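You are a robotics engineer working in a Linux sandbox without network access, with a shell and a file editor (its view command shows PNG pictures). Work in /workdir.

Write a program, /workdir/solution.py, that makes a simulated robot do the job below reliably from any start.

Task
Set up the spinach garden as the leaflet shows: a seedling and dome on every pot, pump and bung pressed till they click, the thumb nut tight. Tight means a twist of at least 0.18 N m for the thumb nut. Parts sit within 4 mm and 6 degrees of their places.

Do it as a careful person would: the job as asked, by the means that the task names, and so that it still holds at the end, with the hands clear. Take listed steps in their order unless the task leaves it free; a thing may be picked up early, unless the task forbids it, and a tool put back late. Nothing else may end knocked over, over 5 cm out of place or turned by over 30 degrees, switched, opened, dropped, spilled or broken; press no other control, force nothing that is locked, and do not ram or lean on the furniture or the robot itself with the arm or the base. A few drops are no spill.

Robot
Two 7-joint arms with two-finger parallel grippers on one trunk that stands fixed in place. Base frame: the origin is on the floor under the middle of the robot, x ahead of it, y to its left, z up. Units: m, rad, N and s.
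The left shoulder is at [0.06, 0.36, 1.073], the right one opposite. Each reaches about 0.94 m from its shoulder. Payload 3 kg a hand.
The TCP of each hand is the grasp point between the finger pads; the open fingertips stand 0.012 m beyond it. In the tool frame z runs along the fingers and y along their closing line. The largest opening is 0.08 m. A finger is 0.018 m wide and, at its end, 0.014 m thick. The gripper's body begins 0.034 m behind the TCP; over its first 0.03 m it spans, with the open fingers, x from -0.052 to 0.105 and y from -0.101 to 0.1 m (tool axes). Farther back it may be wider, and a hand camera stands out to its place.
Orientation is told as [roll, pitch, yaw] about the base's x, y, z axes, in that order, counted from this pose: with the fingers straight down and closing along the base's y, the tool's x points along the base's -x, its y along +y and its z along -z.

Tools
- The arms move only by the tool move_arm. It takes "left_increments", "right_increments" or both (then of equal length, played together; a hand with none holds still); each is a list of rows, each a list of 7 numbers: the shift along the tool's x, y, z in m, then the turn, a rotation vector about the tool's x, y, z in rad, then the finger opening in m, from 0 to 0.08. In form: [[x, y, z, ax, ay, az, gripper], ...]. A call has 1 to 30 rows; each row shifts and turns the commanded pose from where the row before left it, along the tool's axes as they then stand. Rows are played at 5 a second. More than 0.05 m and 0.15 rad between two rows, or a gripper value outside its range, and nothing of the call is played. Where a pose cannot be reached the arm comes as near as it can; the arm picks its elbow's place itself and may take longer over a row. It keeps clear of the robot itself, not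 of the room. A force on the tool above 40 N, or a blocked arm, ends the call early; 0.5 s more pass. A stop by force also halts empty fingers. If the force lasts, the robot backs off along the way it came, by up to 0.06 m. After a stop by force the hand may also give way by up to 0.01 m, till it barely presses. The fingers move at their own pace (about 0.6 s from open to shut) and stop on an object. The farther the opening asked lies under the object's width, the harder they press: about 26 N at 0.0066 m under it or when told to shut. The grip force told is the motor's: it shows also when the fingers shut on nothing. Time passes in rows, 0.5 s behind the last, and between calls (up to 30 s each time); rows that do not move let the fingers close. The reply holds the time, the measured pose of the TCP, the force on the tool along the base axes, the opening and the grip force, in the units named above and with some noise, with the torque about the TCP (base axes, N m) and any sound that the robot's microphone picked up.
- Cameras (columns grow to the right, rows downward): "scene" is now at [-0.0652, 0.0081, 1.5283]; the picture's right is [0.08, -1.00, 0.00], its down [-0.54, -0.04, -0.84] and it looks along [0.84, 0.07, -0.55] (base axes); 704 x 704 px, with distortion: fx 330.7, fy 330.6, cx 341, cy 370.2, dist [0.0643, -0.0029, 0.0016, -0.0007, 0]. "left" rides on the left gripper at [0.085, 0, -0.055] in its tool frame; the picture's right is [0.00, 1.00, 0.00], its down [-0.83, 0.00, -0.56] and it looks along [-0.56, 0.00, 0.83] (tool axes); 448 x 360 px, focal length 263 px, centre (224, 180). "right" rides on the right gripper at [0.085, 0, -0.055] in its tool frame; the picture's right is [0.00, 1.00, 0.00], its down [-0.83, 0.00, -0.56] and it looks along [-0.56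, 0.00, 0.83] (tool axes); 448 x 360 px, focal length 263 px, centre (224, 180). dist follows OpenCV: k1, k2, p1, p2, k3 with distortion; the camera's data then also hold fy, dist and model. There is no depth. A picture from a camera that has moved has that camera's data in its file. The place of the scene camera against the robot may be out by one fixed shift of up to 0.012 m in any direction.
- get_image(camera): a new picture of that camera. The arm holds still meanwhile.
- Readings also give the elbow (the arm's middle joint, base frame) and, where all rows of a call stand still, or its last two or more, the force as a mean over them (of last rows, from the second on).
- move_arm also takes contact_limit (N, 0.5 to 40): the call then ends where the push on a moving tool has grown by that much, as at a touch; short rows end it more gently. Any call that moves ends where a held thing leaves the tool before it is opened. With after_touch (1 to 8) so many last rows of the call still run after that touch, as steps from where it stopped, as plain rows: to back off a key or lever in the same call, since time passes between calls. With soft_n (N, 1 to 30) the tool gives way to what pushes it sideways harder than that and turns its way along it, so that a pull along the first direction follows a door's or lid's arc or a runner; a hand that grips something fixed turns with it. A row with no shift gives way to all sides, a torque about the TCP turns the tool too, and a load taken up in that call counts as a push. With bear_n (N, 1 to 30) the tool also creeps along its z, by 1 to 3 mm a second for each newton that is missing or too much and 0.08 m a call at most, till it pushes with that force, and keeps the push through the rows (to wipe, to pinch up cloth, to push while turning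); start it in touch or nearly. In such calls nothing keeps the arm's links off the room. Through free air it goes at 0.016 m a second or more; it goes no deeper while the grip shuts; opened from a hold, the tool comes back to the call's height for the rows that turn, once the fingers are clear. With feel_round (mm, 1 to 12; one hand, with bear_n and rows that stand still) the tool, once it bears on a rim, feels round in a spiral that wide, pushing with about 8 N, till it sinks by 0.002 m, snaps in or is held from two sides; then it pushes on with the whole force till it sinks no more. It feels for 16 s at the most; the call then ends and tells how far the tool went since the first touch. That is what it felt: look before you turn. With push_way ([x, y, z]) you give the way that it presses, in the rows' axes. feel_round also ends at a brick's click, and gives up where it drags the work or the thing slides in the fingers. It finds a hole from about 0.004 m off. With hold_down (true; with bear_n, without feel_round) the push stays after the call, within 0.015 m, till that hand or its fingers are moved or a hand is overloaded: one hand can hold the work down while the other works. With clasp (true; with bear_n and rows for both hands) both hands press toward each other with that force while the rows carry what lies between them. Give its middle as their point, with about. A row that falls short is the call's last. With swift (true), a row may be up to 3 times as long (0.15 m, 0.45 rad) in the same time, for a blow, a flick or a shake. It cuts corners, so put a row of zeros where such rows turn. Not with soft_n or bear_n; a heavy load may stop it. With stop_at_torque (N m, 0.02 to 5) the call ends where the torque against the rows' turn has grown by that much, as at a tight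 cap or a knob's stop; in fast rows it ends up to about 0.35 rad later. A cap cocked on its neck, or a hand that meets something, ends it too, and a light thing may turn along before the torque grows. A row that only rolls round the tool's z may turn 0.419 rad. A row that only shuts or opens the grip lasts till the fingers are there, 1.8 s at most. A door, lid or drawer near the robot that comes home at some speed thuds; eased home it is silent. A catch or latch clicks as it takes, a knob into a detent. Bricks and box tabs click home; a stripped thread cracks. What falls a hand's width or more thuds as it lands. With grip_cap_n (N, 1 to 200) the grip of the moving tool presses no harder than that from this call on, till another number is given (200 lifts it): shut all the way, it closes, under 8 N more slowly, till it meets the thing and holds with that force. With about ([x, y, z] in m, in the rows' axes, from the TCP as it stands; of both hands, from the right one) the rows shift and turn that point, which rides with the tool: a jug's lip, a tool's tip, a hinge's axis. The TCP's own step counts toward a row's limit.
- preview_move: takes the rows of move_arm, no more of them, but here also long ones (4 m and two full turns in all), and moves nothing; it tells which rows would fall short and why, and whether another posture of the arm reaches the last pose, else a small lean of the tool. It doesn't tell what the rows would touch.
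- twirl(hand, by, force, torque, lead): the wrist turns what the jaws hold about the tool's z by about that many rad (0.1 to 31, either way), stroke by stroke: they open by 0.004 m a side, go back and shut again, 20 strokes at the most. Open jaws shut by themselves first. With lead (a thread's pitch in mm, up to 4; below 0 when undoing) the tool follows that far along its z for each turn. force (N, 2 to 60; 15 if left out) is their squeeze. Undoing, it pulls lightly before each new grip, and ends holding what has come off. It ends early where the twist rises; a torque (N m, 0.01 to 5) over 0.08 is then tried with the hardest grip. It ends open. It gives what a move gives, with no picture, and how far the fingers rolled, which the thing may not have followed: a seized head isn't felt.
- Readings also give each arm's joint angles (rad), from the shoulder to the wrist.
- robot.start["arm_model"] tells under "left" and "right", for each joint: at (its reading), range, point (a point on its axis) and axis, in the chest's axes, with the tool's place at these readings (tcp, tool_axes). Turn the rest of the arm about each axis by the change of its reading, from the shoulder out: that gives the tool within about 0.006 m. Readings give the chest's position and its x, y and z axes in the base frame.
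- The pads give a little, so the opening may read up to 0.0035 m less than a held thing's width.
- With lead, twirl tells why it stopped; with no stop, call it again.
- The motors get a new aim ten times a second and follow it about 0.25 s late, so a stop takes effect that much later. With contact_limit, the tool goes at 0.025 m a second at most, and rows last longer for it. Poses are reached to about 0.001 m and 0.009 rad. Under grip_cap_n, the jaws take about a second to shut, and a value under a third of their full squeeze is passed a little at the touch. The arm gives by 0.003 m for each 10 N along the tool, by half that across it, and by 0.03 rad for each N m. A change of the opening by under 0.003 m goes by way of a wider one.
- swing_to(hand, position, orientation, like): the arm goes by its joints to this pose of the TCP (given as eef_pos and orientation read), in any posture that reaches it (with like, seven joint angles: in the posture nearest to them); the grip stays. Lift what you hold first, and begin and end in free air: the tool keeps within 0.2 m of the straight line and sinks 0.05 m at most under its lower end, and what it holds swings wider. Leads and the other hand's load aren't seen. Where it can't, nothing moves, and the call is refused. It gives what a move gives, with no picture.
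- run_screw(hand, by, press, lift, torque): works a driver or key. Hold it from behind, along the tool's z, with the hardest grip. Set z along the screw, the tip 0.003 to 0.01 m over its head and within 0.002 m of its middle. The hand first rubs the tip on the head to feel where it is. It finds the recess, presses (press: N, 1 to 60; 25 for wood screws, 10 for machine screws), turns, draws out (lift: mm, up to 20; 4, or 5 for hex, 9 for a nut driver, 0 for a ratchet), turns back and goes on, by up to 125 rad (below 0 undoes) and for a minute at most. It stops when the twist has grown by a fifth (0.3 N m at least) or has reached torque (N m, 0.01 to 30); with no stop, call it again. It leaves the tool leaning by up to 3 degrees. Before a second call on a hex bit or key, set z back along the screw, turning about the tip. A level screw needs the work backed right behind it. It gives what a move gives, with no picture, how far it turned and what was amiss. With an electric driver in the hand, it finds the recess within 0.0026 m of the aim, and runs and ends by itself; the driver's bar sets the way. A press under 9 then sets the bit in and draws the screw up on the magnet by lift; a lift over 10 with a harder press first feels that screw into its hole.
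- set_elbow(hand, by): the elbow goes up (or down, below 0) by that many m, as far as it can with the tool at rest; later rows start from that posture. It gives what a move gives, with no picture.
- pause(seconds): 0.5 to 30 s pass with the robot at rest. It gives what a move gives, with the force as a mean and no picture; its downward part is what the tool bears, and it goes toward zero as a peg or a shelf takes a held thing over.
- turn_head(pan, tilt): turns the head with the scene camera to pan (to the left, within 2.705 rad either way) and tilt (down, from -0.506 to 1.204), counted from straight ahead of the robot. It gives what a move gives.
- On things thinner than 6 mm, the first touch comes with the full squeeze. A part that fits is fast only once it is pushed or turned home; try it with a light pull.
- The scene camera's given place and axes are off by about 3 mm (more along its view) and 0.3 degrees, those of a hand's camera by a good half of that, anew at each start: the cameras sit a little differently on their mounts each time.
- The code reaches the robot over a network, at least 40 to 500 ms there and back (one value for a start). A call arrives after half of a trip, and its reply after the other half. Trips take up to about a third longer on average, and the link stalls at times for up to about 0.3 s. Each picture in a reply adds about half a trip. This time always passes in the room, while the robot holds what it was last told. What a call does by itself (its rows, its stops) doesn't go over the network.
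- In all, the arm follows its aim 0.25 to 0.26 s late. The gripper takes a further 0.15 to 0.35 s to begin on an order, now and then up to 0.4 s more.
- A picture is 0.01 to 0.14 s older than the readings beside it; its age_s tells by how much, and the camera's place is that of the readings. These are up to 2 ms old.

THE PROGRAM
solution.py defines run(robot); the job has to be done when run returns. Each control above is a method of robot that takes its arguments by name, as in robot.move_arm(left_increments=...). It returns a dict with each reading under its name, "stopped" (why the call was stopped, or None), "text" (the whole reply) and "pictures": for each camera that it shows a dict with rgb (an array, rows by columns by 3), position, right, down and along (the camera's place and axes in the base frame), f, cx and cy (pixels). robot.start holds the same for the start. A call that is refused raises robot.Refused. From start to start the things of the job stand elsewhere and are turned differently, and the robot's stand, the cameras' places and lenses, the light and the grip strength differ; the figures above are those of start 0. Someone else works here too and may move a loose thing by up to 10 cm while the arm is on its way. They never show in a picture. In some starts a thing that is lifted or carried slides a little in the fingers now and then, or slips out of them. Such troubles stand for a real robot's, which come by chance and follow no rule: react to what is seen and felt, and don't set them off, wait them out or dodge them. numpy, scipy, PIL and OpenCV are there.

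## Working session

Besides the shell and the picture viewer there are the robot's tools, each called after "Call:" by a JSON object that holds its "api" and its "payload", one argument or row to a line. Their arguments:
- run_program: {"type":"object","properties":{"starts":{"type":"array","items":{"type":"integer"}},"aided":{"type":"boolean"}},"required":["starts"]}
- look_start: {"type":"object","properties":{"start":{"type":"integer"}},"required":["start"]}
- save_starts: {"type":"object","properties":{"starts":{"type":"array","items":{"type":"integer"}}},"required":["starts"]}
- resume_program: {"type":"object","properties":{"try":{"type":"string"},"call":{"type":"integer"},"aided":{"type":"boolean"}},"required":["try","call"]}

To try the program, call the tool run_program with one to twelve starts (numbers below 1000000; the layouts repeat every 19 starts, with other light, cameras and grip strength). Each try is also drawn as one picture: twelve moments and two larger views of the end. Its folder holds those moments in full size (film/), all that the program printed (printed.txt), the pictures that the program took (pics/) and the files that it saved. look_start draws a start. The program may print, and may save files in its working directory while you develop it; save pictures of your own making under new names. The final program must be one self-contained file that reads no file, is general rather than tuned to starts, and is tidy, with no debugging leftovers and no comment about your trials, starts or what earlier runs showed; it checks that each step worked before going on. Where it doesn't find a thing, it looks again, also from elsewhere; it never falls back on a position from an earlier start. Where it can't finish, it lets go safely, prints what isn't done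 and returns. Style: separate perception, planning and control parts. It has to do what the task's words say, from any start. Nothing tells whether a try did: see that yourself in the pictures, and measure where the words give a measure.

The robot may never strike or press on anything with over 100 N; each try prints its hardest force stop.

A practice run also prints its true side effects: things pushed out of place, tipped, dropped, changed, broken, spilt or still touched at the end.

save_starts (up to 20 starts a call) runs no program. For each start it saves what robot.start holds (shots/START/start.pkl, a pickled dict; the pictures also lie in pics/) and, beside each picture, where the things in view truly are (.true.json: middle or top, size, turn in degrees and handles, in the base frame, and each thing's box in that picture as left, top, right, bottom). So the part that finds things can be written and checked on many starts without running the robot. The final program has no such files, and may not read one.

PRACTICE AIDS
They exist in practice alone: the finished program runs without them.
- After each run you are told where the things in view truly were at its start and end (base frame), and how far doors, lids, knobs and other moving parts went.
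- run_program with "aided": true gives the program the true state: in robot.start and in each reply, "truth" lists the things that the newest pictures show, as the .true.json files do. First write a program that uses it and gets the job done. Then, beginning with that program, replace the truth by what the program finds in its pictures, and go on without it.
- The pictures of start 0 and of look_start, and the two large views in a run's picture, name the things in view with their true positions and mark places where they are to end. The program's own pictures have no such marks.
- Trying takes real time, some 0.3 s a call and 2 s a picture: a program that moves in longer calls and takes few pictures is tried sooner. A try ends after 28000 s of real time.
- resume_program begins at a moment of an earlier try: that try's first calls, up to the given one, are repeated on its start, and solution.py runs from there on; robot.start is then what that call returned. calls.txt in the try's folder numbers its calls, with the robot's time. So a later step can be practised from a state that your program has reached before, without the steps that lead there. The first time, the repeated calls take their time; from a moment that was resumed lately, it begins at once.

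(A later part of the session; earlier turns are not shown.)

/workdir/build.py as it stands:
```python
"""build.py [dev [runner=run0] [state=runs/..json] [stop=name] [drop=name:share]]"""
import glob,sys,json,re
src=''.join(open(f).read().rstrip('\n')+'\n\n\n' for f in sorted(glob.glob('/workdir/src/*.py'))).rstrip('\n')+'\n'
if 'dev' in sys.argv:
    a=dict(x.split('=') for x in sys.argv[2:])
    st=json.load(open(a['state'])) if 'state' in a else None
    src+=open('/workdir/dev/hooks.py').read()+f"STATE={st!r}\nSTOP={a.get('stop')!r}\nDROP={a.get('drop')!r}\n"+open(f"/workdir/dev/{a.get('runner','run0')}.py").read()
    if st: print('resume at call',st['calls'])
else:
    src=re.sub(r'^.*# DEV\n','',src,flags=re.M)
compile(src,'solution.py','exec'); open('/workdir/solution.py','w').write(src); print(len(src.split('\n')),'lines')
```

Call:
{"api": "run_program", "payload": {
  "starts": [150,151,152,153,154,155,156,157,158,159,160,161]
}}

```text
start 150: the program ran to its end; ended at 843 s after 484 calls; force stops 0; side effects: none; picture: runs/049_start150/film.png
truly, at the start (base frame, m): garden tank middle [0.865, 0.038, 0.778], turned -95.0 degrees; planting deck middle [0.691, 0.334, 0.77], turned -88.0 degrees; net pot middle [0.605, -0.19, 0.77], turned -84.0 degrees; spinach seedling middle [0.672, -0.183, 0.781], turned -84.0 degrees; seedling dome middle [0.739, -0.175, 0.773], turned -84.0 degrees; net pot middle [0.613, -0.258, 0.77], turned -84.0 degrees; spinach seedling middle [0.679, -0.25, 0.781], turned -84.0 degrees; seedling dome middle [0.747, -0.243, 0.773], turned -84.0 degrees; net pot middle [0.62, -0.325, 0.77], turned -84.0 degrees; spinach seedling middle [0.687, -0.318, 0.781], turned -84.0 degrees; seedling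 dome middle [0.754, -0.31, 0.773], turned -84.0 degrees; net pot middle [0.628, -0.393, 0.77], turned -84.0 degrees; spinach seedling middle [0.694, -0.386, 0.781], turned -84.0 degrees; seedling dome middle [0.762, -0.378, 0.773], turned -84.0 degrees; level stick middle [0.807, -0.168, 0.781], turned -84.0 degrees; lamp post middle [0.885, -0.261, 0.85], turned -84.0 degrees
truly, at the end (base frame, m): garden tank middle [0.664, 0.006, 0.778], turned -88.0 degrees; planting deck middle [0.65, 0.006, 0.82], turned -88.0 degrees; net pot middle [0.667, 0.09, 0.804], turned -88.0 degrees; spinach seedling middle [0.667, 0.09, 0.819], turned -88.0 degrees; seedling dome middle [0.667, 0.09, 0.842], turned -88.0 degrees; net pot middle [0.669, 0.035, 0.804], turned -88.0 degrees; spinach seedling middle [0.669, 0.036, 0.819], turned -88.0 degrees; seedling dome middle [0.67, 0.034, 0.842], turned -88.0 degrees; net pot middle [0.673, -0.02, 0.804], turned -72.0 degrees; spinach seedling middle [0.673, -0.02, 0.819], turned -88.0 degrees; seedling dome middle [0.673, -0.02, 0.842], turned -88.0 degrees; net pot middle [0.673, -0.077, 0.804], turned -95.0 degrees; spinach seedling middle [0.674, -0.076, 0.819], turned -88.0 degrees; seedling dome middle [0.673, -0.077, 0.842], turned -88.0 degrees; level stick middle [0.61, 0.079, 0.797], turned -88.0 degrees; lamp post middle [0.735, 0.009, 0.868], turned -88.0 degrees
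The garden is set up.

start 151: the program ran to its end; ended at 755 s after 447 calls; force stops 0; side effects: none; picture: runs/049_start151/film.png
truly, at the start (base frame, m): garden tank middle [0.834, 0.032, 0.778], turned -93.0 degrees; planting deck middle [0.668, 0.327, 0.77], turned -84.0 degrees; net pot middle [0.612, -0.182, 0.77], turned -88.0 degrees; spinach seedling middle [0.679, -0.18, 0.781], turned -88.0 degrees; seedling dome middle [0.747, -0.178, 0.773], turned -88.0 degrees; net pot middle [0.614, -0.25, 0.77], turned -88.0 degrees; spinach seedling middle [0.681, -0.248, 0.781], turned -88.0 degrees; seedling dome middle [0.749, -0.246, 0.773], turned -88.0 degrees; net pot middle [0.616, -0.318, 0.77], turned -88.0 degrees; spinach seedling middle [0.683, -0.316, 0.781], turned -88.0 degrees; seedling dome middle [0.751, -0.314, 0.773], turned -88.0 degrees; net pot middle [0.619, -0.386, 0.77], turned -88.0 degrees; spinach seedling middle [0.686, -0.384, 0.781], turned -88.0 degrees; seedling dome middle [0.754, -0.382, 0.773], turned -88.0 degrees; level stick middle [0.815, -0.175, 0.781], turned -88.0 degrees; lamp post middle [0.885, -0.275, 0.85], turned -88.0 degrees
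truly, at the end (base frame, m): garden tank middle [0.661, 0.012, 0.778], turned -88.0 degrees; planting deck middle [0.645, 0.011, 0.82], turned -88.0 degrees; net pot middle [0.663, 0.096, 0.804], turned -89.0 degrees; spinach seedling middle [0.663, 0.096, 0.819], turned -89.0 degrees; seedling dome middle [0.664, 0.095, 0.842], turned -88.0 degrees; net pot middle [0.664, 0.04, 0.804], turned -88.0 degrees; spinach seedling middle [0.664, 0.04, 0.819], turned -88.0 degrees; seedling dome middle [0.664, 0.04, 0.842], turned -88.0 degrees; net pot middle [0.666, -0.016, 0.804], turned -88.0 degrees; spinach seedling middle [0.666, -0.016, 0.819], turned -89.0 degrees; seedling dome middle [0.666, -0.017, 0.842], turned -88.0 degrees; net pot middle [0.669, -0.073, 0.804], turned -88.0 degrees; spinach seedling middle [0.669, -0.072, 0.819], turned -88.0 degrees; seedling dome middle [0.669, -0.074, 0.842], turned -88.0 degrees; level stick middle [0.605, 0.085, 0.797], turned -89.0 degrees; lamp post middle [0.731, 0.014, 0.868], turned -88.0 degrees
The garden is set up.

start 152: the program ran to its end; ended at 718 s after 418 calls; force stops 1, the hardest at 40 N; side effects: none; picture: runs/049_start152/film.png
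truly, at the start (base frame, m): garden tank middle [0.835, 0.024, 0.778], turned -96.0 degrees; planting deck middle [0.667, 0.342, 0.77], turned -95.0 degrees; net pot middle [0.609, -0.169, 0.77], turned -91.0 degrees; spinach seedling middle [0.676, -0.17, 0.781], turned -91.0 degrees; seedling dome middle [0.744, -0.171, 0.773], turned -91.0 degrees; net pot middle [0.608, -0.236, 0.77], turned -91.0 degrees; spinach seedling middle [0.675, -0.238, 0.781], turned -91.0 degrees; seedling dome middle [0.743, -0.239, 0.773], turned -91.0 degrees; net pot middle [0.606, -0.304, 0.77], turned -91.0 degrees; spinach seedling middle [0.673, -0.306, 0.781], turned -91.0 degrees; seedling dome middle [0.741, -0.307, 0.773], turned -91.0 degrees; net pot middle [0.605, -0.372, 0.77], turned -91.0 degrees; spinach seedling middle [0.672, -0.374, 0.781], turned -91.0 degrees; seedling dome middle [0.74, -0.375, 0.773], turned -91.0 degrees; level stick middle [0.812, -0.172, 0.781], turned -91.0 degrees; lamp post middle [0.877, -0.275, 0.85], turned -91.0 degrees
truly, at the end (base frame, m): garden tank middle [0.655, 0.019, 0.778], turned -91.0 degrees; planting deck middle [0.64, 0.02, 0.82], turned -91.0 degrees; net pot middle [0.663, 0.104, 0.804], turned -92.0 degrees; spinach seedling middle [0.664, 0.105, 0.819], turned -92.0 degrees; seedling dome middle [0.663, 0.104, 0.842], turned -91.0 degrees; net pot middle [0.661, 0.048, 0.804], turned -91.0 degrees; spinach seedling middle [0.66, 0.048, 0.819], turned -92.0 degrees; seedling dome middle [0.66, 0.048, 0.842], turned -91.0 degrees; net pot middle [0.659, -0.008, 0.804], turned -91.0 degrees; spinach seedling middle [0.66, -0.007, 0.819], turned -92.0 degrees; seedling dome middle [0.659, -0.008, 0.842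], turned -91.0 degrees; net pot middle [0.658, -0.065, 0.804], turned -92.0 degrees; spinach seedling middle [0.659, -0.064, 0.819], turned -92.0 degrees; seedling dome middle [0.659, -0.064, 0.842], turned -91.0 degrees; level stick middle [0.604, 0.096, 0.797], turned -92.0 degrees; lamp post middle [0.726, 0.017, 0.868], turned -91.0 degrees
The garden is set up.

start 153: the program ran to its end; ended at 874 s after 465 calls; force stops 0; side effects: none; picture: runs/049_start153/film.png
truly, at the start (base frame, m): garden tank middle [0.828, 0.06, 0.778], turned -83.0 degrees; planting deck middle [0.673, 0.374, 0.77], turned -96.0 degrees; net pot middle [0.6, -0.19, 0.77], turned -84.0 degrees; spinach seedling middle [0.667, -0.182, 0.781], turned -84.0 degrees; seedling dome middle [0.734, -0.175, 0.773], turned -84.0 degrees; net pot middle [0.608, -0.257, 0.77], turned -84.0 degrees; spinach seedling middle [0.674, -0.25, 0.781], turned -84.0 degrees; seedling dome middle [0.742, -0.242, 0.773], turned -84.0 degrees; net pot middle [0.615, -0.325, 0.77], turned -84.0 degrees; spinach seedling middle [0.682, -0.317, 0.781], turned -84.0 degrees; seedling dome middle [0.749, -0.31, 0.773], turned -84.0 degrees; net pot middle [0.623, -0.393, 0.77], turned -84.0 degrees; spinach seedling middle [0.69, -0.385, 0.781], turned -84.0 degrees; seedling dome middle [0.757, -0.377, 0.773], turned -84.0 degrees; level stick middle [0.802, -0.167, 0.781], turned -84.0 degrees; lamp post middle [0.88, -0.261, 0.85], turned -84.0 degrees
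truly, at the end (base frame, m): garden tank middle [0.662, 0.009, 0.778], turned -90.0 degrees; planting deck middle [0.648, 0.008, 0.82], turned -90.0 degrees; net pot middle [0.667, 0.092, 0.804], turned -90.0 degrees; spinach seedling middle [0.667, 0.093, 0.819], turned -90.0 degrees; seedling dome middle [0.668, 0.092, 0.842], turned -90.0 degrees; net pot middle [0.667, 0.037, 0.804], turned -90.0 degrees; spinach seedling middle [0.667, 0.038, 0.819], turned -90.0 degrees; seedling dome middle [0.666, 0.037, 0.842], turned -90.0 degrees; net pot middle [0.667, -0.019, 0.804], turned -83.0 degrees; spinach seedling middle [0.668, -0.018, 0.819], turned -89.0 degrees; seedling dome middle [0.668, -0.019, 0.842], turned -90.0 degrees; net pot middle [0.668, -0.075, 0.804], turned -89.0 degrees; spinach seedling middle [0.668, -0.075, 0.819], turned -90.0 degrees; seedling dome middle [0.667, -0.075, 0.842], turned -89.0 degrees; level stick middle [0.61, 0.083, 0.797], turned -90.0 degrees; lamp post middle [0.732, 0.009, 0.868], turned -90.0 degrees
The garden is set up.

start 154: the program ran to its end; ended at 739 s after 421 calls; force stops 0; side effects: none; picture: runs/049_start154/film.png
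truly, at the start (base frame, m): garden tank middle [0.815, -0.005, 0.778], turned -87.0 degrees; planting deck middle [0.666, 0.312, 0.77], turned -89.0 degrees; net pot middle [0.612, -0.189, 0.77], turned -89.0 degrees; spinach seedling middle [0.679, -0.188, 0.781], turned -89.0 degrees; seedling dome middle [0.747, -0.187, 0.773], turned -89.0 degrees; net pot middle [0.613, -0.257, 0.77], turned -89.0 degrees; spinach seedling middle [0.68, -0.256, 0.781], turned -89.0 degrees; seedling dome middle [0.748, -0.255, 0.773], turned -89.0 degrees; net pot middle [0.614, -0.325, 0.77], turned -89.0 degrees; spinach seedling middle [0.681, -0.324, 0.781], turned -89.0 degrees; seedling dome middle [0.749, -0.323, 0.773], turned -89.0 degrees; net pot middle [0.615, -0.393, 0.77], turned -89.0 degrees; spinach seedling middle [0.682, -0.392, 0.781], turned -89.0 degrees; seedling dome middle [0.75, -0.391, 0.773], turned -89.0 degrees; level stick middle [0.815, -0.186, 0.781], turned -89.0 degrees; lamp post middle [0.884, -0.287, 0.85], turned -89.0 degrees
truly, at the end (base frame, m): garden tank middle [0.662, -0.004, 0.778], turned -90.0 degrees; planting deck middle [0.647, -0.005, 0.82], turned -90.0 degrees; net pot middle [0.667, 0.08, 0.804], turned -90.0 degrees; spinach seedling middle [0.666, 0.08, 0.819], turned -90.0 degrees; seedling dome middle [0.667, 0.08, 0.842], turned -90.0 degrees; net pot middle [0.667, 0.024, 0.804], turned -90.0 degrees; spinach seedling middle [0.666, 0.024, 0.819], turned -90.0 degrees; seedling dome middle [0.667, 0.024, 0.842], turned -90.0 degrees; net pot middle [0.667, -0.033, 0.804], turned -90.0 degrees; spinach seedling middle [0.668, -0.032, 0.819], turned -90.0 degrees; seedling dome middle [0.667, -0.033, 0.842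], turned -89.0 degrees; net pot middle [0.667, -0.088, 0.804], turned -90.0 degrees; spinach seedling middle [0.667, -0.087, 0.819], turned -89.0 degrees; seedling dome middle [0.667, -0.089, 0.842], turned -90.0 degrees; level stick middle [0.609, 0.07, 0.797], turned -90.0 degrees; lamp post middle [0.732, -0.004, 0.868], turned -90.0 degrees
The garden is set up.

start 155: the program ran to its end; ended at 941 s after 445 calls; force stops 0; side effects: none; picture: runs/049_start155/film.png
truly, at the start (base frame, m): garden tank middle [0.83, 0.046, 0.778], turned -91.0 degrees; planting deck middle [0.698, 0.35, 0.77], turned -85.0 degrees; net pot middle [0.62, -0.173, 0.77], turned -90.0 degrees; spinach seedling middle [0.687, -0.173, 0.781], turned -90.0 degrees; seedling dome middle [0.755, -0.173, 0.773], turned -90.0 degrees; net pot middle [0.62, -0.241, 0.77], turned -90.0 degrees; spinach seedling middle [0.687, -0.241, 0.781], turned -90.0 degrees; seedling dome middle [0.755, -0.241, 0.773], turned -90.0 degrees; net pot middle [0.62, -0.309, 0.77], turned -90.0 degrees; spinach seedling middle [0.687, -0.309, 0.781], turned -90.0 degrees; seedling dome middle [0.755, -0.309, 0.773], turned -90.0 degrees; net pot middle [0.62, -0.377, 0.77], turned -90.0 degrees; spinach seedling middle [0.687, -0.377, 0.781], turned -90.0 degrees; seedling dome middle [0.755, -0.377, 0.773], turned -90.0 degrees; level stick middle [0.823, -0.173, 0.781], turned -90.0 degrees; lamp post middle [0.89, -0.275, 0.85], turned -90.0 degrees
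truly, at the end (base frame, m): garden tank middle [0.668, 0.02, 0.778], turned -89.0 degrees; planting deck middle [0.653, 0.02, 0.82], turned -89.0 degrees; net pot middle [0.671, 0.104, 0.804], turned -89.0 degrees; spinach seedling middle [0.671, 0.105, 0.819], turned -89.0 degrees; seedling dome middle [0.672, 0.103, 0.842], turned -89.0 degrees; net pot middle [0.672, 0.049, 0.804], turned -89.0 degrees; spinach seedling middle [0.672, 0.05, 0.819], turned -89.0 degrees; seedling dome middle [0.673, 0.049, 0.842], turned -89.0 degrees; net pot middle [0.673, -0.007, 0.804], turned -89.0 degrees; spinach seedling middle [0.673, -0.006, 0.819], turned -92.0 degrees; seedling dome middle [0.673, -0.007, 0.842], turned -89.0 degrees; net pot middle [0.675, -0.063, 0.804], turned -104.0 degrees; spinach seedling middle [0.676, -0.063, 0.819], turned -93.0 degrees; seedling dome middle [0.675, -0.062, 0.842], turned -89.0 degrees; level stick middle [0.614, 0.094, 0.797], turned -89.0 degrees; lamp post middle [0.738, 0.022, 0.868], turned -89.0 degrees
The garden is set up.

start 156: the program ran to its end; ended at 742 s after 438 calls; force stops 0; side effects: none; picture: runs/049_start156/film.png
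truly, at the start (base frame, m): garden tank middle [0.818, 0.033, 0.778], turned -63.0 degrees; planting deck middle [0.705, 0.342, 0.77], turned -89.0 degrees; net pot middle [0.609, -0.219, 0.77], turned -90.0 degrees; spinach seedling middle [0.676, -0.219, 0.781], turned -90.0 degrees; seedling dome middle [0.744, -0.219, 0.773], turned -90.0 degrees; net pot middle [0.609, -0.287, 0.77], turned -90.0 degrees; spinach seedling middle [0.676, -0.287, 0.781], turned -90.0 degrees; seedling dome middle [0.744, -0.287, 0.773], turned -90.0 degrees; net pot middle [0.609, -0.355, 0.77], turned -90.0 degrees; spinach seedling middle [0.676, -0.355, 0.781], turned -90.0 degrees; seedling dome middle [0.744, -0.355, 0.773], turned -90.0 degrees; net pot middle [0.609, -0.423, 0.77], turned -90.0 degrees; spinach seedling middle [0.676, -0.423, 0.781], turned -90.0 degrees; seedling dome middle [0.744, -0.423, 0.773], turned -90.0 degrees; level stick middle [0.812, -0.219, 0.781], turned -90.0 degrees; lamp post middle [0.879, -0.321, 0.85], turned -90.0 degrees
truly, at the end (base frame, m): garden tank middle [0.657, -0.031, 0.778], turned -89.0 degrees; planting deck middle [0.642, -0.03, 0.82], turned -89.0 degrees; net pot middle [0.66, 0.054, 0.804], turned -90.0 degrees; spinach seedling middle [0.661, 0.054, 0.819], turned -90.0 degrees; seedling dome middle [0.66, 0.054, 0.842], turned -90.0 degrees; net pot middle [0.662, -0.002, 0.804], turned -89.0 degrees; spinach seedling middle [0.661, -0.001, 0.819], turned -89.0 degrees; seedling dome middle [0.661, -0.002, 0.842], turned -89.0 degrees; net pot middle [0.663, -0.058, 0.804], turned -89.0 degrees; spinach seedling middle [0.663, -0.058, 0.819], turned -89.0 degrees; seedling dome middle [0.663, -0.059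, 0.842], turned -89.0 degrees; net pot middle [0.664, -0.114, 0.804], turned -89.0 degrees; spinach seedling middle [0.664, -0.113, 0.819], turned -89.0 degrees; seedling dome middle [0.663, -0.114, 0.842], turned -89.0 degrees; level stick middle [0.603, 0.045, 0.797], turned -90.0 degrees; lamp post middle [0.728, -0.03, 0.868], turned -89.0 degrees
The garden is set up.

start 157: the program ran to its end; ended at 728 s after 421 calls; force stops 0; side effects: none; picture: runs/049_start157/film.png
truly, at the start (base frame, m): garden tank middle [0.856, 0.009, 0.778], turned -93.0 degrees; planting deck middle [0.678, 0.343, 0.77], turned -90.0 degrees; net pot middle [0.618, -0.174, 0.77], turned -93.0 degrees; spinach seedling middle [0.685, -0.178, 0.781], turned -93.0 degrees; seedling dome middle [0.753, -0.182, 0.773], turned -93.0 degrees; net pot middle [0.614, -0.242, 0.77], turned -93.0 degrees; spinach seedling middle [0.681, -0.246, 0.781], turned -93.0 degrees; seedling dome middle [0.749, -0.25, 0.773], turned -93.0 degrees; net pot middle [0.61, -0.31, 0.77], turned -93.0 degrees; spinach seedling middle [0.677, -0.314, 0.781], turned -93.0 degrees; seedling dome middle [0.745, -0.318, 0.773], turned -93.0 degrees; net pot middle [0.606, -0.378, 0.77], turned -93.0 degrees; spinach seedling middle [0.673, -0.382, 0.781], turned -93.0 degrees; seedling dome middle [0.741, -0.386, 0.773], turned -93.0 degrees; level stick middle [0.821, -0.186, 0.781], turned -93.0 degrees; lamp post middle [0.882, -0.292, 0.85], turned -93.0 degrees
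truly, at the end (base frame, m): garden tank middle [0.66, 0.022, 0.778], turned -91.0 degrees; planting deck middle [0.645, 0.022, 0.82], turned -91.0 degrees; net pot middle [0.667, 0.105, 0.804], turned -91.0 degrees; spinach seedling middle [0.667, 0.106, 0.819], turned -91.0 degrees; seedling dome middle [0.667, 0.105, 0.842], turned -91.0 degrees; net pot middle [0.667, 0.05, 0.804], turned -91.0 degrees; spinach seedling middle [0.667, 0.051, 0.819], turned -91.0 degrees; seedling dome middle [0.668, 0.05, 0.842], turned -91.0 degrees; net pot middle [0.664, -0.006, 0.804], turned -91.0 degrees; spinach seedling middle [0.664, -0.005, 0.819], turned -91.0 degrees; seedling dome middle [0.665, -0.006, 0.842], turned -91.0 degrees; net pot middle [0.665, -0.061, 0.804], turned -91.0 degrees; spinach seedling middle [0.665, -0.061, 0.819], turned -91.0 degrees; seedling dome middle [0.666, -0.061, 0.842], turned -91.0 degrees; level stick middle [0.608, 0.097, 0.797], turned -91.0 degrees; lamp post middle [0.731, 0.021, 0.868], turned -91.0 degrees
The garden is set up.

start 158: the program ran to its end; ended at 816 s after 428 calls; force stops 0; side effects: none; picture: runs/049_start158/film.png
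truly, at the start (base frame, m): garden tank middle [0.85, 0.014, 0.778], turned -86.0 degrees; planting deck middle [0.686, 0.343, 0.77], turned -99.0 degrees; net pot middle [0.62, -0.173, 0.77], turned -90.0 degrees; spinach seedling middle [0.687, -0.173, 0.781], turned -90.0 degrees; seedling dome middle [0.755, -0.173, 0.773], turned -90.0 degrees; net pot middle [0.62, -0.241, 0.77], turned -90.0 degrees; spinach seedling middle [0.687, -0.241, 0.781], turned -90.0 degrees; seedling dome middle [0.755, -0.241, 0.773], turned -90.0 degrees; net pot middle [0.62, -0.309, 0.77], turned -90.0 degrees; spinach seedling middle [0.687, -0.309, 0.781], turned -90.0 degrees; seedling dome middle [0.755, -0.309, 0.773], turned -90.0 degrees; net pot middle [0.62, -0.377, 0.77], turned -90.0 degrees; spinach seedling middle [0.687, -0.377, 0.781], turned -90.0 degrees; seedling dome middle [0.755, -0.377, 0.773], turned -90.0 degrees; level stick middle [0.823, -0.173, 0.781], turned -90.0 degrees; lamp post middle [0.89, -0.275, 0.85], turned -90.0 degrees
truly, at the end (base frame, m): garden tank middle [0.668, 0.009, 0.778], turned -92.0 degrees; planting deck middle [0.654, 0.01, 0.82], turned -93.0 degrees; net pot middle [0.678, 0.093, 0.804], turned -92.0 degrees; spinach seedling middle [0.678, 0.094, 0.819], turned -92.0 degrees; seedling dome middle [0.678, 0.093, 0.842], turned -86.0 degrees; net pot middle [0.675, 0.038, 0.804], turned -93.0 degrees; spinach seedling middle [0.675, 0.039, 0.819], turned -92.0 degrees; seedling dome middle [0.676, 0.038, 0.842], turned -93.0 degrees; net pot middle [0.671, -0.018, 0.804], turned -94.0 degrees; spinach seedling middle [0.671, -0.017, 0.819], turned -92.0 degrees; seedling dome middle [0.672, -0.018, 0.842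], turned -92.0 degrees; net pot middle [0.67, -0.075, 0.804], turned -92.0 degrees; spinach seedling middle [0.671, -0.074, 0.819], turned -92.0 degrees; seedling dome middle [0.671, -0.074, 0.842], turned -93.0 degrees; level stick middle [0.619, 0.086, 0.797], turned -92.0 degrees; lamp post middle [0.738, 0.006, 0.868], turned -92.0 degrees
The garden is set up.

start 159: the program ran to its end; ended at 823 s after 420 calls; force stops 0; side effects: none; picture: runs/049_start159/film.png
truly, at the start (base frame, m): garden tank middle [0.819, 0.011, 0.778], turned -109.0 degrees; planting deck middle [0.682, 0.333, 0.77], turned -88.0 degrees; net pot middle [0.615, -0.204, 0.77], turned -89.0 degrees; spinach seedling middle [0.682, -0.203, 0.781], turned -89.0 degrees; seedling dome middle [0.75, -0.202, 0.773], turned -89.0 degrees; net pot middle [0.616, -0.272, 0.77], turned -89.0 degrees; spinach seedling middle [0.683, -0.271, 0.781], turned -89.0 degrees; seedling dome middle [0.751, -0.27, 0.773], turned -89.0 degrees; net pot middle [0.617, -0.34, 0.77], turned -89.0 degrees; spinach seedling middle [0.684, -0.339, 0.781], turned -89.0 degrees; seedling dome middle [0.752, -0.338, 0.773], turned -89.0 degrees; net pot middle [0.618, -0.408, 0.77], turned -89.0 degrees; spinach seedling middle [0.685, -0.407, 0.781], turned -89.0 degrees; seedling dome middle [0.753, -0.406, 0.773], turned -89.0 degrees; level stick middle [0.818, -0.201, 0.781], turned -89.0 degrees; lamp post middle [0.887, -0.302, 0.85], turned -89.0 degrees
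truly, at the end (base frame, m): garden tank middle [0.665, 0.0, 0.778], turned -89.0 degrees; planting deck middle [0.65, 0.0, 0.82], turned -89.0 degrees; net pot middle [0.669, 0.085, 0.804], turned -91.0 degrees; spinach seedling middle [0.67, 0.084, 0.819], turned -90.0 degrees; seedling dome middle [0.67, 0.085, 0.842], turned -89.0 degrees; net pot middle [0.67, 0.029, 0.804], turned -89.0 degrees; spinach seedling middle [0.669, 0.029, 0.819], turned -89.0 degrees; seedling dome middle [0.671, 0.029, 0.842], turned -89.0 degrees; net pot middle [0.671, -0.028, 0.804], turned -89.0 degrees; spinach seedling middle [0.671, -0.027, 0.819], turned -89.0 degrees; seedling dome middle [0.672, -0.027, 0.842], turned -89.0 degrees; net pot middle [0.671, -0.084, 0.804], turned -89.0 degrees; spinach seedling middle [0.671, -0.083, 0.819], turned -89.0 degrees; seedling dome middle [0.672, -0.084, 0.842], turned -89.0 degrees; level stick middle [0.611, 0.074, 0.797], turned -89.0 degrees; lamp post middle [0.736, 0.001, 0.868], turned -89.0 degrees
The garden is set up.

start 160: the program ran to its end; ended at 881 s after 445 calls; force stops 0; side effects: none; picture: runs/049_start160/film.png
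truly, at the start (base frame, m): garden tank middle [0.848, 0.023, 0.778], turned -91.0 degrees; planting deck middle [0.684, 0.315, 0.77], turned -88.0 degrees; net pot middle [0.61, -0.159, 0.77], turned -91.0 degrees; spinach seedling middle [0.677, -0.16, 0.781], turned -91.0 degrees; seedling dome middle [0.745, -0.161, 0.773], turned -91.0 degrees; net pot middle [0.609, -0.227, 0.77], turned -91.0 degrees; spinach seedling middle [0.676, -0.228, 0.781], turned -91.0 degrees; seedling dome middle [0.744, -0.229, 0.773], turned -91.0 degrees; net pot middle [0.608, -0.295, 0.77], turned -91.0 degrees; spinach seedling middle [0.675, -0.296, 0.781], turned -91.0 degrees; seedling dome middle [0.743, -0.297, 0.773], turned -91.0 degrees; net pot middle [0.607, -0.363, 0.77], turned -91.0 degrees; spinach seedling middle [0.674, -0.364, 0.781], turned -91.0 degrees; seedling dome middle [0.742, -0.365, 0.773], turned -91.0 degrees; level stick middle [0.813, -0.162, 0.781], turned -91.0 degrees; lamp post middle [0.878, -0.265, 0.85], turned -91.0 degrees
truly, at the end (base frame, m): garden tank middle [0.657, 0.027, 0.778], turned -90.0 degrees; planting deck middle [0.642, 0.027, 0.82], turned -90.0 degrees; net pot middle [0.662, 0.112, 0.804], turned -90.0 degrees; spinach seedling middle [0.662, 0.112, 0.819], turned -90.0 degrees; seedling dome middle [0.661, 0.111, 0.842], turned -90.0 degrees; net pot middle [0.661, 0.055, 0.804], turned -90.0 degrees; spinach seedling middle [0.661, 0.056, 0.819], turned -90.0 degrees; seedling dome middle [0.661, 0.055, 0.842], turned -90.0 degrees; net pot middle [0.663, 0.0, 0.804], turned -89.0 degrees; spinach seedling middle [0.663, 0.001, 0.819], turned -90.0 degrees; seedling dome middle [0.664, 0.0, 0.842],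 turned -90.0 degrees; net pot middle [0.662, -0.056, 0.804], turned -90.0 degrees; spinach seedling middle [0.662, -0.055, 0.819], turned -89.0 degrees; seedling dome middle [0.661, -0.056, 0.842], turned -90.0 degrees; level stick middle [0.604, 0.102, 0.797], turned -90.0 degrees; lamp post middle [0.727, 0.027, 0.868], turned -90.0 degrees
The garden is set up.

start 161: the program ran to its end; ended at 924 s after 441 calls; force stops 0; side effects: none; picture: runs/049_start161/film.png
truly, at the start (base frame, m): garden tank middle [0.875, 0.02, 0.778], turned -89.0 degrees; planting deck middle [0.683, 0.34, 0.77], turned -100.0 degrees; net pot middle [0.618, -0.163, 0.77], turned -93.0 degrees; spinach seedling middle [0.685, -0.166, 0.781], turned -93.0 degrees; seedling dome middle [0.752, -0.169, 0.773], turned -93.0 degrees; net pot middle [0.614, -0.231, 0.77], turned -93.0 degrees; spinach seedling middle [0.681, -0.234, 0.781], turned -93.0 degrees; seedling dome middle [0.749, -0.237, 0.773], turned -93.0 degrees; net pot middle [0.611, -0.299, 0.77], turned -93.0 degrees; spinach seedling middle [0.678, -0.302, 0.781], turned -93.0 degrees; seedling dome middle [0.746, -0.305, 0.773], turned -93.0 degrees; net pot middle [0.608, -0.367, 0.77], turned -93.0 degrees; spinach seedling middle [0.675, -0.37, 0.781], turned -93.0 degrees; seedling dome middle [0.743, -0.373, 0.773], turned -93.0 degrees; level stick middle [0.82, -0.173, 0.781], turned -93.0 degrees; lamp post middle [0.882, -0.278, 0.85], turned -93.0 degrees
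truly, at the end (base frame, m): garden tank middle [0.661, 0.021, 0.778], turned -93.0 degrees; planting deck middle [0.646, 0.022, 0.82], turned -94.0 degrees; net pot middle [0.671, 0.105, 0.804], turned -94.0 degrees; spinach seedling middle [0.671, 0.106, 0.819], turned -93.0 degrees; seedling dome middle [0.671, 0.105, 0.842], turned -93.0 degrees; net pot middle [0.667, 0.048, 0.804], turned -93.0 degrees; spinach seedling middle [0.667, 0.048, 0.819], turned -93.0 degrees; seedling dome middle [0.667, 0.049, 0.842], turned -93.0 degrees; net pot middle [0.664, -0.008, 0.804], turned -93.0 degrees; spinach seedling middle [0.664, -0.007, 0.819], turned -93.0 degrees; seedling dome middle [0.664, -0.008, 0.842], turned -93.0 degrees; net pot middle [0.66, -0.063, 0.804], turned -93.0 degrees; spinach seedling middle [0.659, -0.063, 0.819], turned -93.0 degrees; seedling dome middle [0.659, -0.064, 0.842], turned -93.0 degrees; level stick middle [0.612, 0.099, 0.797], turned -93.0 degrees; lamp post middle [0.731, 0.017, 0.868], turned -93.0 degrees
The garden is set up.
```

```bash
cd /workdir; mkdir -p keep; cp solution.py keep/final_049.py; ls runs/049_start152 runs/049_start152/film; ls runs/049_start152/pics | tail -5; head -5 runs/049_start152/calls.txt; grep -n -i "force\|stop\|slip\|left the" runs/049_start152/calls.txt | head
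```

```text
runs/049_start152:
calls.txt
film
film.png
pics
printed.txt
solution.py

runs/049_start152/film:
00_0s.png
01_31s.png
02_66s.png
03_92s.png
04_120s.png
05_175s.png
06_218s.png
07_308s.png
08_386s.png
09_484s.png
10_670s.png
11_718s.png
452_right.png
455_right.json
455_right.png
464_right.json
464_right.png
1 7.5 s move_arm
2 9.1 s move_arm
3 11.1 s move_arm
4 14.8 s move_arm
5 14.9 s get_image
```

```bash
cd /workdir; cat > dev/ends.py <<'E'
import sys,glob,cv2,numpy as np
T=[]
for d in sorted(glob.glob(f'/workdir/runs/{sys.argv[1]}_*')):
    P=sorted(glob.glob(d+'/pics/*_right.png')); im=cv2.imread(P[-1-int((sys.argv+[0])[2])])[10:300,60:390].copy()
    cv2.putText(im,d[-3:],(3,18),0,.6,(0,255,255),2); T.append(im)
while len(T)%4: T.append(0*T[0])
cv2.imwrite('/workdir/tmp/a.png',np.vstack([np.hstack(T[i:i+4]) for i in range(0,len(T),4)]))
E
python3 dev/ends.py 049; sed -n 1,60p runs/049_start152/calls.txt | awk '{printf "%s:%s%s ", $1,$2,substr($4,1,1)}'; echo;  sed -n 1,60p runs/049_start157/calls.txt | awk '{printf "%s:%s%s ", $1,$2,substr($4,1,1)}'; echo; for d in runs/048*; do grep -o "F\[[^]]*\]" $d/printed.txt | tr -d 'F[],' | awk '{m=sqrt($1*$1+$2*$2+$3*$3); if(m>x)x=m} END{printf "%.0f ",x}'; done; grep -h "force" runs/04[0-8]*/printed.txt | grep -v "contact" | cut -c1-220 | head
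```

```text
1:7.5m 2:9.1m 3:11.1m 4:14.8m 5:14.9g 6:16.1m 7:18.1m 8:22.7m 9:23.5m 10:24.6m 11:26.7m 12:26.8g 13:31.1m 14:33.7m 15:35.3m 16:38.3m 17:38.4g 18:39.2m 19:41.0m 20:42.2m 21:42.3g 22:43.3m 23:43.4g 24:49.2m 25:49.3g 26:51.0m 27:55.2m 28:56.2m 29:57.4m 30:60.2m 31:61.8m 32:63.8m 33:63.9g 34:66.0m 35:67.7m 36:70.3m 37:70.4g 38:71.9m 39:73.9m 40:74.9m 41:75.0g 42:76.0m 43:76.1g 44:80.2m 45:80.3g 46:80.4g 47:81.5m 48:86.1m 49:87.3m 50:88.5m 51:88.6g 52:91.7m 53:93.3m 54:95.2m 55:98.0m 56:99.6m 57:102.4m 58:102.5g 59:103.5m 60:105.1m 
1:6.9m 2:8.4m 3:10.4m 4:14.8m 5:14.9g 6:19.8m 7:19.9g 8:21.1m 9:23.1m 10:27.2m 11:28.0m 12:29.0m 13:31.1m 14:31.1g 15:36.6m 16:39.6m 17:41.2m 18:44.2m 19:44.3g 20:45.1m 21:46.9m 22:48.1m 23:48.2g 24:49.2m 25:49.3g 26:54.6m 27:54.7g 28:56.6m 29:60.2m 30:61.2m 31:62.4m 32:65.3m 33:67.0m 34:69.0m 35:69.0g 36:71.2m 37:72.8m 38:75.3m 39:75.4g 40:77.0m 41:79.0m 42:80.2m 43:80.2g 44:81.3m 45:81.4g 46:85.6m 47:85.7g 48:85.8g 49:86.8m 50:91.2m 51:92.3m 52:93.5m 53:93.6g 54:96.8m 55:98.4m 56:100.4m 57:103.2m 58:104.9m 59:108.1m 60:108.2g 
2 4 4 3 2 3 3 3 2 2 5 3   #285 t583.6 r 18  p[758.3, -108.1, 997.7] o[-0.004, -0.333, -0.01] F[0.9, -4.2, 3.6] M[-0.16, -0.02, -0.04] w6.6/30.0 ey-0.22 q[0.2, 0.7, 0.2] ['stops so far: 1, the hardest at 40 N', 'stopped in row 11 (right hand): t
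TROUBLE post the right arm did not get where it was sent (stopped in row 11 (right hand): the force on the tool passed its limit at 40 N (the readings are from after the stop); the commanded pose is now the measured one)
pump it slipped out of the fingers #21; dome 1 it slipped out of the fingers #207; post the right arm did not get where it was sent (stopped in row 11 (right hand): the force on the tool passed its limit at 40 N (the rea
```

View /workdir/tmp/a.png

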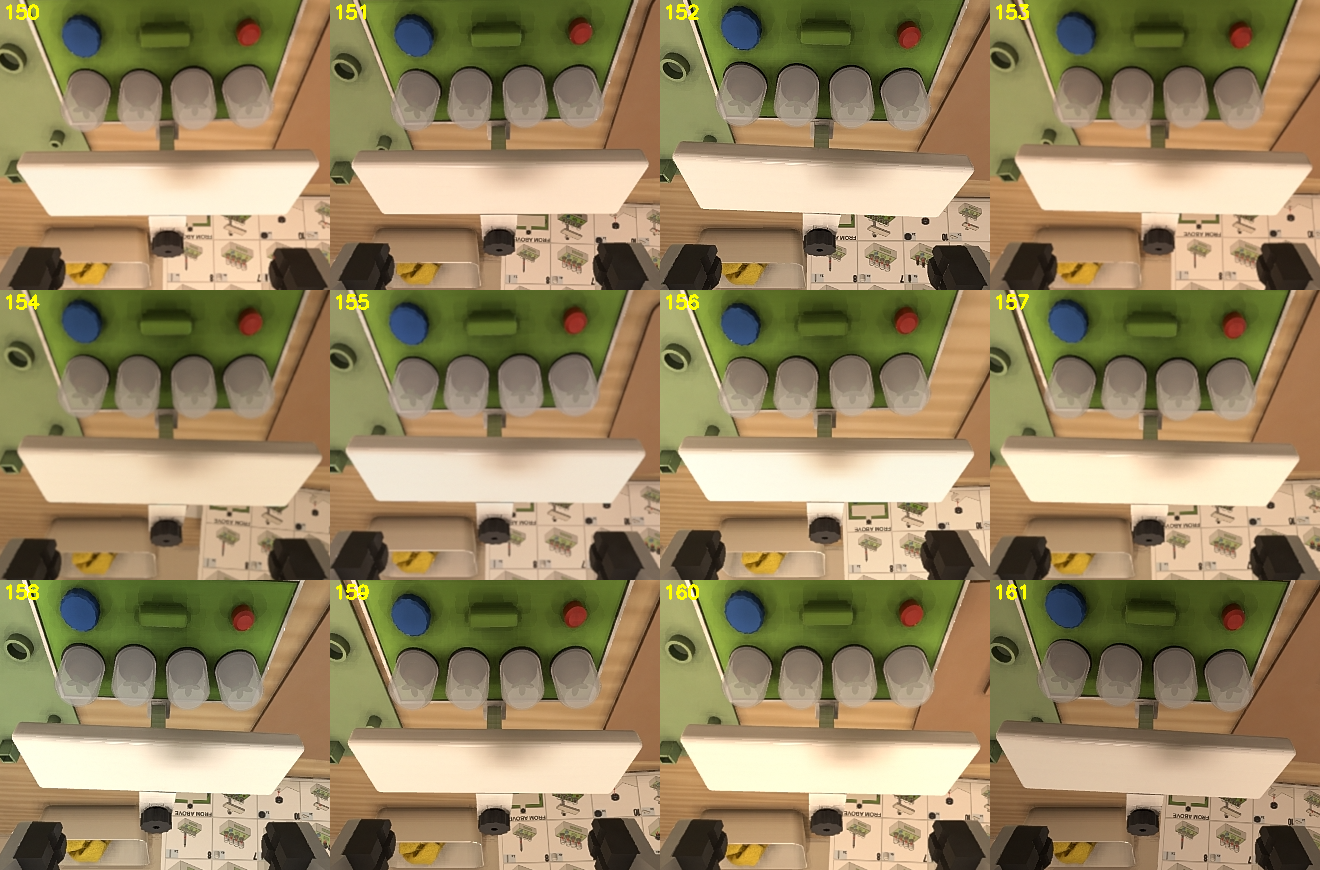

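```bash
cd /workdir; python3 build.py dev; cat dev/hooks.py | head -150; cat dev/run0.py
```

```text
2164 lines

# ============================ DEV HOOKS (never in the final file) ============================
import json as _json, time as _time, pickle as _pickle, traceback as _tb
np.set_printoptions(suppress=True, linewidth=200)
_S = dict(calls=0, views=0, robot=None)
def _fmt(p): return f"{np.round(p.p*1000,1)} y{np.degrees(p.yaw):.1f} t{np.degrees(p.tilt):.1f}"
class _Robot:
    def __init__(s, r): s._r = r; s.start = r.start; s.Refused = r.Refused
    def __getattr__(s, n):
        f = getattr(s._r, n)
        def g(**k):
            r = f(**k); _S['calls'] += 1
            if 'left the tool' in str(r.get('stopped')): _S['slip'] = 1
            if n == 'get_image':
                if r.get('truth'): _truth(r, 1)
                _S['pic'] = r['pictures'][k['camera']]; _S['cam'] = k['camera']; return r
            h = k.get('hand') or ('left' if 'left_increments' in k else 'right')
            o = {a: (np.round(b, 2).tolist() if a == 'push_way' else b) for a, b in k.items() if 'incr' not in a and a != 'hand'}
            nrows = len(k.get(h + '_increments', []))
            extra = [l for l in r['text'].split('\n') if not l.startswith(('time:', 'left_', 'right_', 'chest', 'head', 'left joints', 'right joints')) and l.strip()]
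            print(f"  #{_S['calls']} t{r['time']} {h[0]} {n if n!='move_arm' else nrows} {o or ''} p{np.round(np.array(r[h+'_eef_pos'])*1000,1).tolist()} o{r[h+'_orientation']} F{r.get(h+'_mean force', r[h+'_wrist_force'])} M{r[h+'_moment']} w{r[h+'_gripper_width']*1000:.1f}/{r[h+'_gripper_force']} ey{r[h+'_elbow'][1]:.2f} q{np.round(r[h+'_joint angles'][4:],1).tolist()}", extra or '')
            return r
        return g
_look = Arm.look
def _look2(self):
    v = _look(self); v.tag = f"v{_S['calls']:03d}{self.side[0]}"; v.items = {}
    d = {k: (x.tolist() if hasattr(x, 'tolist') else x) for k, x in _S['pic'].items() if k != 'rgb'}
    d.update(opening=self.width, mount=[self.mount.p.tolist(), self.mount.R.tolist()], reading=[self.pose.p.tolist(), self.pose.R.tolist()], fits=[])
    v.meta = d
    cv2.imwrite(v.tag + '.png', v.rgb[:, :, ::-1]); _json.dump(d, open(v.tag + '.json', 'w'))
    print(f"  #{_S['calls']} look {v.tag} tool-reading {np.round((v.tool.p-self.pose.p)*1000,2)} {np.round(rotation_vector(v.tool.R@self.pose.R.T)*1000,1)}")
    return v
Arm.look = _look2
def _log(kind, view, shape, guess, s):
    print(f"    {kind} {shape.name}: {_fmt(s.pose)} d{np.round((s.pose.p-guess.p)*1000,1)} m{s.match:.2f} v{s.in_view:.2f}")
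    if hasattr(view, 'meta'):
        view.meta['fits'].append([shape.name, s.pose.p.tolist(), s.pose.R.tolist(), s.match, kind, guess.p.tolist(), guess.R.tolist()])
        _json.dump(view.meta, open(view.tag + '.json', 'w'))
_fit, _search = fit, search
def fit(view, shape, pose, *a, **k):
    s = _fit(view, shape, pose, *a, **k)
    if not _S.get('in') and not k.get('also') and not _S.get('quiet'): _log('fit', view, shape, pose, s)
    return s
def search(view, shape, guess, radius, *a, **k):
    was = _S.get('in'); _S['in'] = True; t = _time.process_time()
    try: S = _search(view, shape, guess, radius, *a, **k)
    finally: _S['in'] = was
    if was or _S.get('quiet'): pass
    elif S: _log(f'search r{radius*1000:.0f} {_time.process_time()-t:.1f}s', view, shape, guess, S[0])
    else: print('    search', shape.name, radius, 'nothing')
    return S
def _truth(r, odd=0):
    t = r.get('truth') or []
    for x in t.get('things', []) if isinstance(t, dict) else t:
        if not odd or x['tilt'] > 3: print('   TRUE', x['name'], x['centre'], x['yaw'], x['tilt'])
def _enc(o):
    if isinstance(o, Pose): return {'P': [o.p.tolist(), o.R.tolist()]}
    if isinstance(o, Step): return {'S': o.name}
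    if isinstance(o, Layout): return {'L': _enc(vars(o))}
    if isinstance(o, (list, tuple)): return [_enc(x) for x in o]
    if isinstance(o, dict): return {'D': [[_enc(k), _enc(v)] for k, v in o.items()]}
    if isinstance(o, (np.floating, np.bool_)): return o.item()
    return o
def _dec(o, steps):
    if isinstance(o, list): return [_dec(x, steps) for x in o]
    if isinstance(o, dict):
        if 'P' in o: return Pose(o['P'][0], np.array(o['P'][1]))
        if 'S' in o: return next(s for s in steps if s.name == o['S'])
        if 'L' in o:
            l = Layout.__new__(Layout); vars(l).update(_dec(o['L'], steps)); return l
        return {_dec(k, steps): _dec(v, steps) for k, v in o['D']}
    return o
def _save(job, name):
    st = {k: _enc(v) for k, v in vars(job).items() if k not in ('robot', 'arms', 'steps', 'imprint', 'overviews', 'failed', 'mistaken', 'grasp', 'lost') and not callable(v)}
    st['arms'] = {h: [_enc(a.mount), a.opening, a.held_width] for h, a in job.arms.items()}; st['calls'] = _S['calls']
    _json.dump(st, open(f"state_{name.replace(' ', '')}.json", 'w')); print(f"== {name} (after call {_S['calls']})")
def _restore(job, st):
    for k, v in st.items():
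        if k == 'arms':
            for h, (m, o, w) in v.items(): a = job.arms[h]; a.mount = _dec(m, job.steps); a.opening = o; a.held_width = w
        elif k == 'calls': _S['calls'] = v
        else: setattr(job, k, _dec(v, job.steps))

_ff = fit_fallen
def fit_fallen(views, shape, pose, covers):
    _S['in'] = True
    try: s = _ff(views, shape, pose, covers)
    finally: _S['in'] = False
    if s.merit > .5: _log(f'fallen{len(views)}', views[0], shape, pose, s)
    return s

_sg = slid_grip
def slid_grip(*a):
    _S['quiet'] = True
    try: return _sg(*a)
    finally: _S['quiet'] = False
_fn = Job.follow_neighbours
def _fn2(job, view, step):
    before = dict(job.layout.loose); _S['quiet'] = True
    try: _fn(job, view, step)
    finally: _S['quiet'] = False
    print('    neighbours', [(s.name, np.round((p.p - before[s].p) * 1000)[:2].tolist()) for s, p in job.layout.loose.items() if p is not before[s]], 'lost', [s.name for s in job.lost])
Job.follow_neighbours = _fn2
def _announce(name):
    f = getattr(Job, name)
    def g(job, *a, **k):
        print(f"-- {name} #{_S['calls']}", *([_fmt(a[0])] if name == 'move_tank' else [np.round(tool_angles(a[1].tool), 2), 'z', round(a[1].point[2] * 1000), 'w', round(a[1].width * 1000, 1), 'part', _fmt(job.layout.loose[a[0]]), awkwardness(a[0].handling.side, a[1].tool, a[1].opening, a[2])] if name == 'hover' else []))
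        return f(job, *a, **k)
    setattr(Job, name, g)
for _n in ('hunt', 'move_tank', 'set_down', 'hover'): _announce(_n)
_print, _notes = print, []
def print(*a, **k):
    t = ' '.join(map(str, a))
    if t.startswith(('TROUBLE', 'ALL DONE', 'Stopped', 'CRASH', 'tight', 'STOPPED')): _notes.append(t.replace('TROUBLE ', '')[-300:] + f" #{_S['calls']}")
    _print(*a, **k)
class _Stop(Exception): pass
_complete, _review, _travel, _work = Job.complete, Job.review, Job.travel, Job.work
def _c(job, step):
    _save(job, step.name if step.name not in _S else step.name + 'again'); _S[step.name] = 1
    if step.name == STOP: raise _Stop()
    return _complete(job, step)
def _r(job):
    print(f"== review (after call {_S['calls']})"); return _review(job)
_drops = dict(d.split(':') for d in DROP.split(',')) if DROP else {}
def _t(job, arm, goal, opening=None):
    if arm.held_width and job.step.name in _drops:
        spec = _drops.pop(job.step.name); rng = np.random.default_rng(int(abs(arm.pose.p[1]) * 1e5))
        share = rng.uniform(.15, 1) if spec[0] == 'r' else float(spec.rstrip('t'))
        way = plan_way(arm.side, arm.aim, goal, job.grasp.opening, job.grip @ job.step.shape.skin(4*MM), job.surroundings(arm), TABLE + TRAY_LEVEL + job.step.handling.top + TIP + 3*MM)
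        way = way[:1 + int(share % 1 * len(way))]; at, rows = arm.aim, []
        if share > 1: way = [w.moved(z=.03 * int(share)) for w in way]
        if spec[-1] == 't':
            for _ in range(50):
                g = tool_pose(way[-1].p, rng.uniform(-1.8, 2.6), -0.9)
                g = g.at_height(job.surroundings(arm).clear_height(g, np.vstack([arm_points(arm.side, g, job.grasp.opening, 8), job.grip @ job.step.shape.hull])) + .012)
                if can_reach(arm.side, g) and g.p[2] < way[-1].p[2] + .04: break
            _travel(job, arm, g); arm.set_fingers(job.grasp.opening + .01)
        else:
            for g in way: at, rows = g, rows + rows_between(at, g, arm.opening, .04)
            for r in rows[-3:]: r[6] = job.grasp.opening
            arm.held_width = None; arm.opening = job.grasp.opening; arm.play(rows + arm.still(2))
        _S['slip'] = 1
        raise Trouble(f'DROPPED at {share:.2f}')
    _travel(job, arm, goal, opening)
Job.complete, Job.review, Job.travel = _c, _r, _t
def _w(job):
    if STATE:
        _restore(job, STATE); job.survey = lambda: None
    try: _work(job)
    except _Stop: print('STOPPED as asked'); return
    except Exception:
        print('FAILED', _tb.format_exc()[-400:])
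        for a in job.arms.values(): a.look()
        _truth(job.robot._r.get_image(camera='scene'), 1)
        raise
    print('ALL DONE')
Job.work = _w
_run = run
def run(robot):
    try: _run(_Robot(robot))
    except Exception: print('CRASH', _tb.format_exc()[-600:])
    _print('='*2100); _print('; '.join(_notes)[-1200:])
```

Call:
{"api": "run_program", "payload": {
  "starts": [152],
  "aided": true
}}

```text
start 152: the program ran to its end; ended at 842 s after 507 calls; force stops 0; side effects: none; picture: runs/050_start152/film.png
truly, at the start (base frame, m): garden tank middle [0.835, 0.024, 0.778], turned -96.0 degrees; planting deck middle [0.667, 0.342, 0.77], turned -95.0 degrees; net pot middle [0.609, -0.169, 0.77], turned -91.0 degrees; spinach seedling middle [0.676, -0.17, 0.781], turned -91.0 degrees; seedling dome middle [0.744, -0.171, 0.773], turned -91.0 degrees; net pot middle [0.608, -0.236, 0.77], turned -91.0 degrees; spinach seedling middle [0.675, -0.238, 0.781], turned -91.0 degrees; seedling dome middle [0.743, -0.239, 0.773], turned -91.0 degrees; net pot middle [0.606, -0.304, 0.77], turned -91.0 degrees; spinach seedling middle [0.673, -0.306, 0.781], turned -91.0 degrees; seedling dome middle [0.741, -0.307, 0.773], turned -91.0 degrees; net pot middle [0.605, -0.372, 0.77], turned -91.0 degrees; spinach seedling middle [0.672, -0.374, 0.781], turned -91.0 degrees; seedling dome middle [0.74, -0.375, 0.773], turned -91.0 degrees; level stick middle [0.812, -0.172, 0.781], turned -91.0 degrees; lamp post middle [0.877, -0.275, 0.85], turned -91.0 degrees
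truly, at the end (base frame, m): garden tank middle [0.655, 0.019, 0.778], turned -92.0 degrees; planting deck middle [0.64, 0.019, 0.82], turned -92.0 degrees; net pot middle [0.662, 0.103, 0.804], turned -92.0 degrees; spinach seedling middle [0.663, 0.104, 0.819], turned -92.0 degrees; seedling dome middle [0.663, 0.104, 0.842], turned -92.0 degrees; net pot middle [0.661, 0.047, 0.804], turned -92.0 degrees; spinach seedling middle [0.661, 0.048, 0.819], turned -92.0 degrees; seedling dome middle [0.661, 0.046, 0.842], turned -91.0 degrees; net pot middle [0.66, -0.009, 0.804], turned -92.0 degrees; spinach seedling middle [0.66, -0.008, 0.819], turned -92.0 degrees; seedling dome middle [0.659, -0.008, 0.842], turned -91.0 degrees; net pot middle [0.658, -0.065, 0.804], turned -91.0 degrees; spinach seedling middle [0.659, -0.064, 0.819], turned -91.0 degrees; seedling dome middle [0.659, -0.066, 0.842], turned -92.0 degrees; level stick middle [0.605, 0.095, 0.797], turned -92.0 degrees; lamp post middle [0.726, 0.017, 0.868], turned -92.0 degrees
0.8, -0.1] 
  #506 t840.4 r 5  p[645.7, -176.0, 1040.9] o[0.006, -0.082, 1.124] F[-0.8, 0.3, -0.1] M[0.03, 0.01, -0.01] w80.1/0.0 ey-0.32 q[0.1, 1.0, -0.9] 
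  #507 t842.4 r 7  p[667.0, -254.1, 1030.6] o[-0.002, 0.0, 1.567] F[-0.06, -0.05, -0.23] M[0.03, -0.02, 0.01] w80.1/0.0 ey-0.33 q[0.0, 1.0, -1.4] 
ALL DONE
The garden is set up.
====================================================================================================================================================================================================================================================================================================================================================================================================================================================================================================================================================================================================================================================================================================================================================================================================================================================================================================================================================================================================================================================================================================================================================================================================================================================================================================================================================================================================================================================================================================================================================================================================================================================================================================================================================================================================================================================================================================================================================================================================================================================================================================================================================================================
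lamp it does not go in #365; tight 0.0 0.27 #485; ALL DONE #507
```

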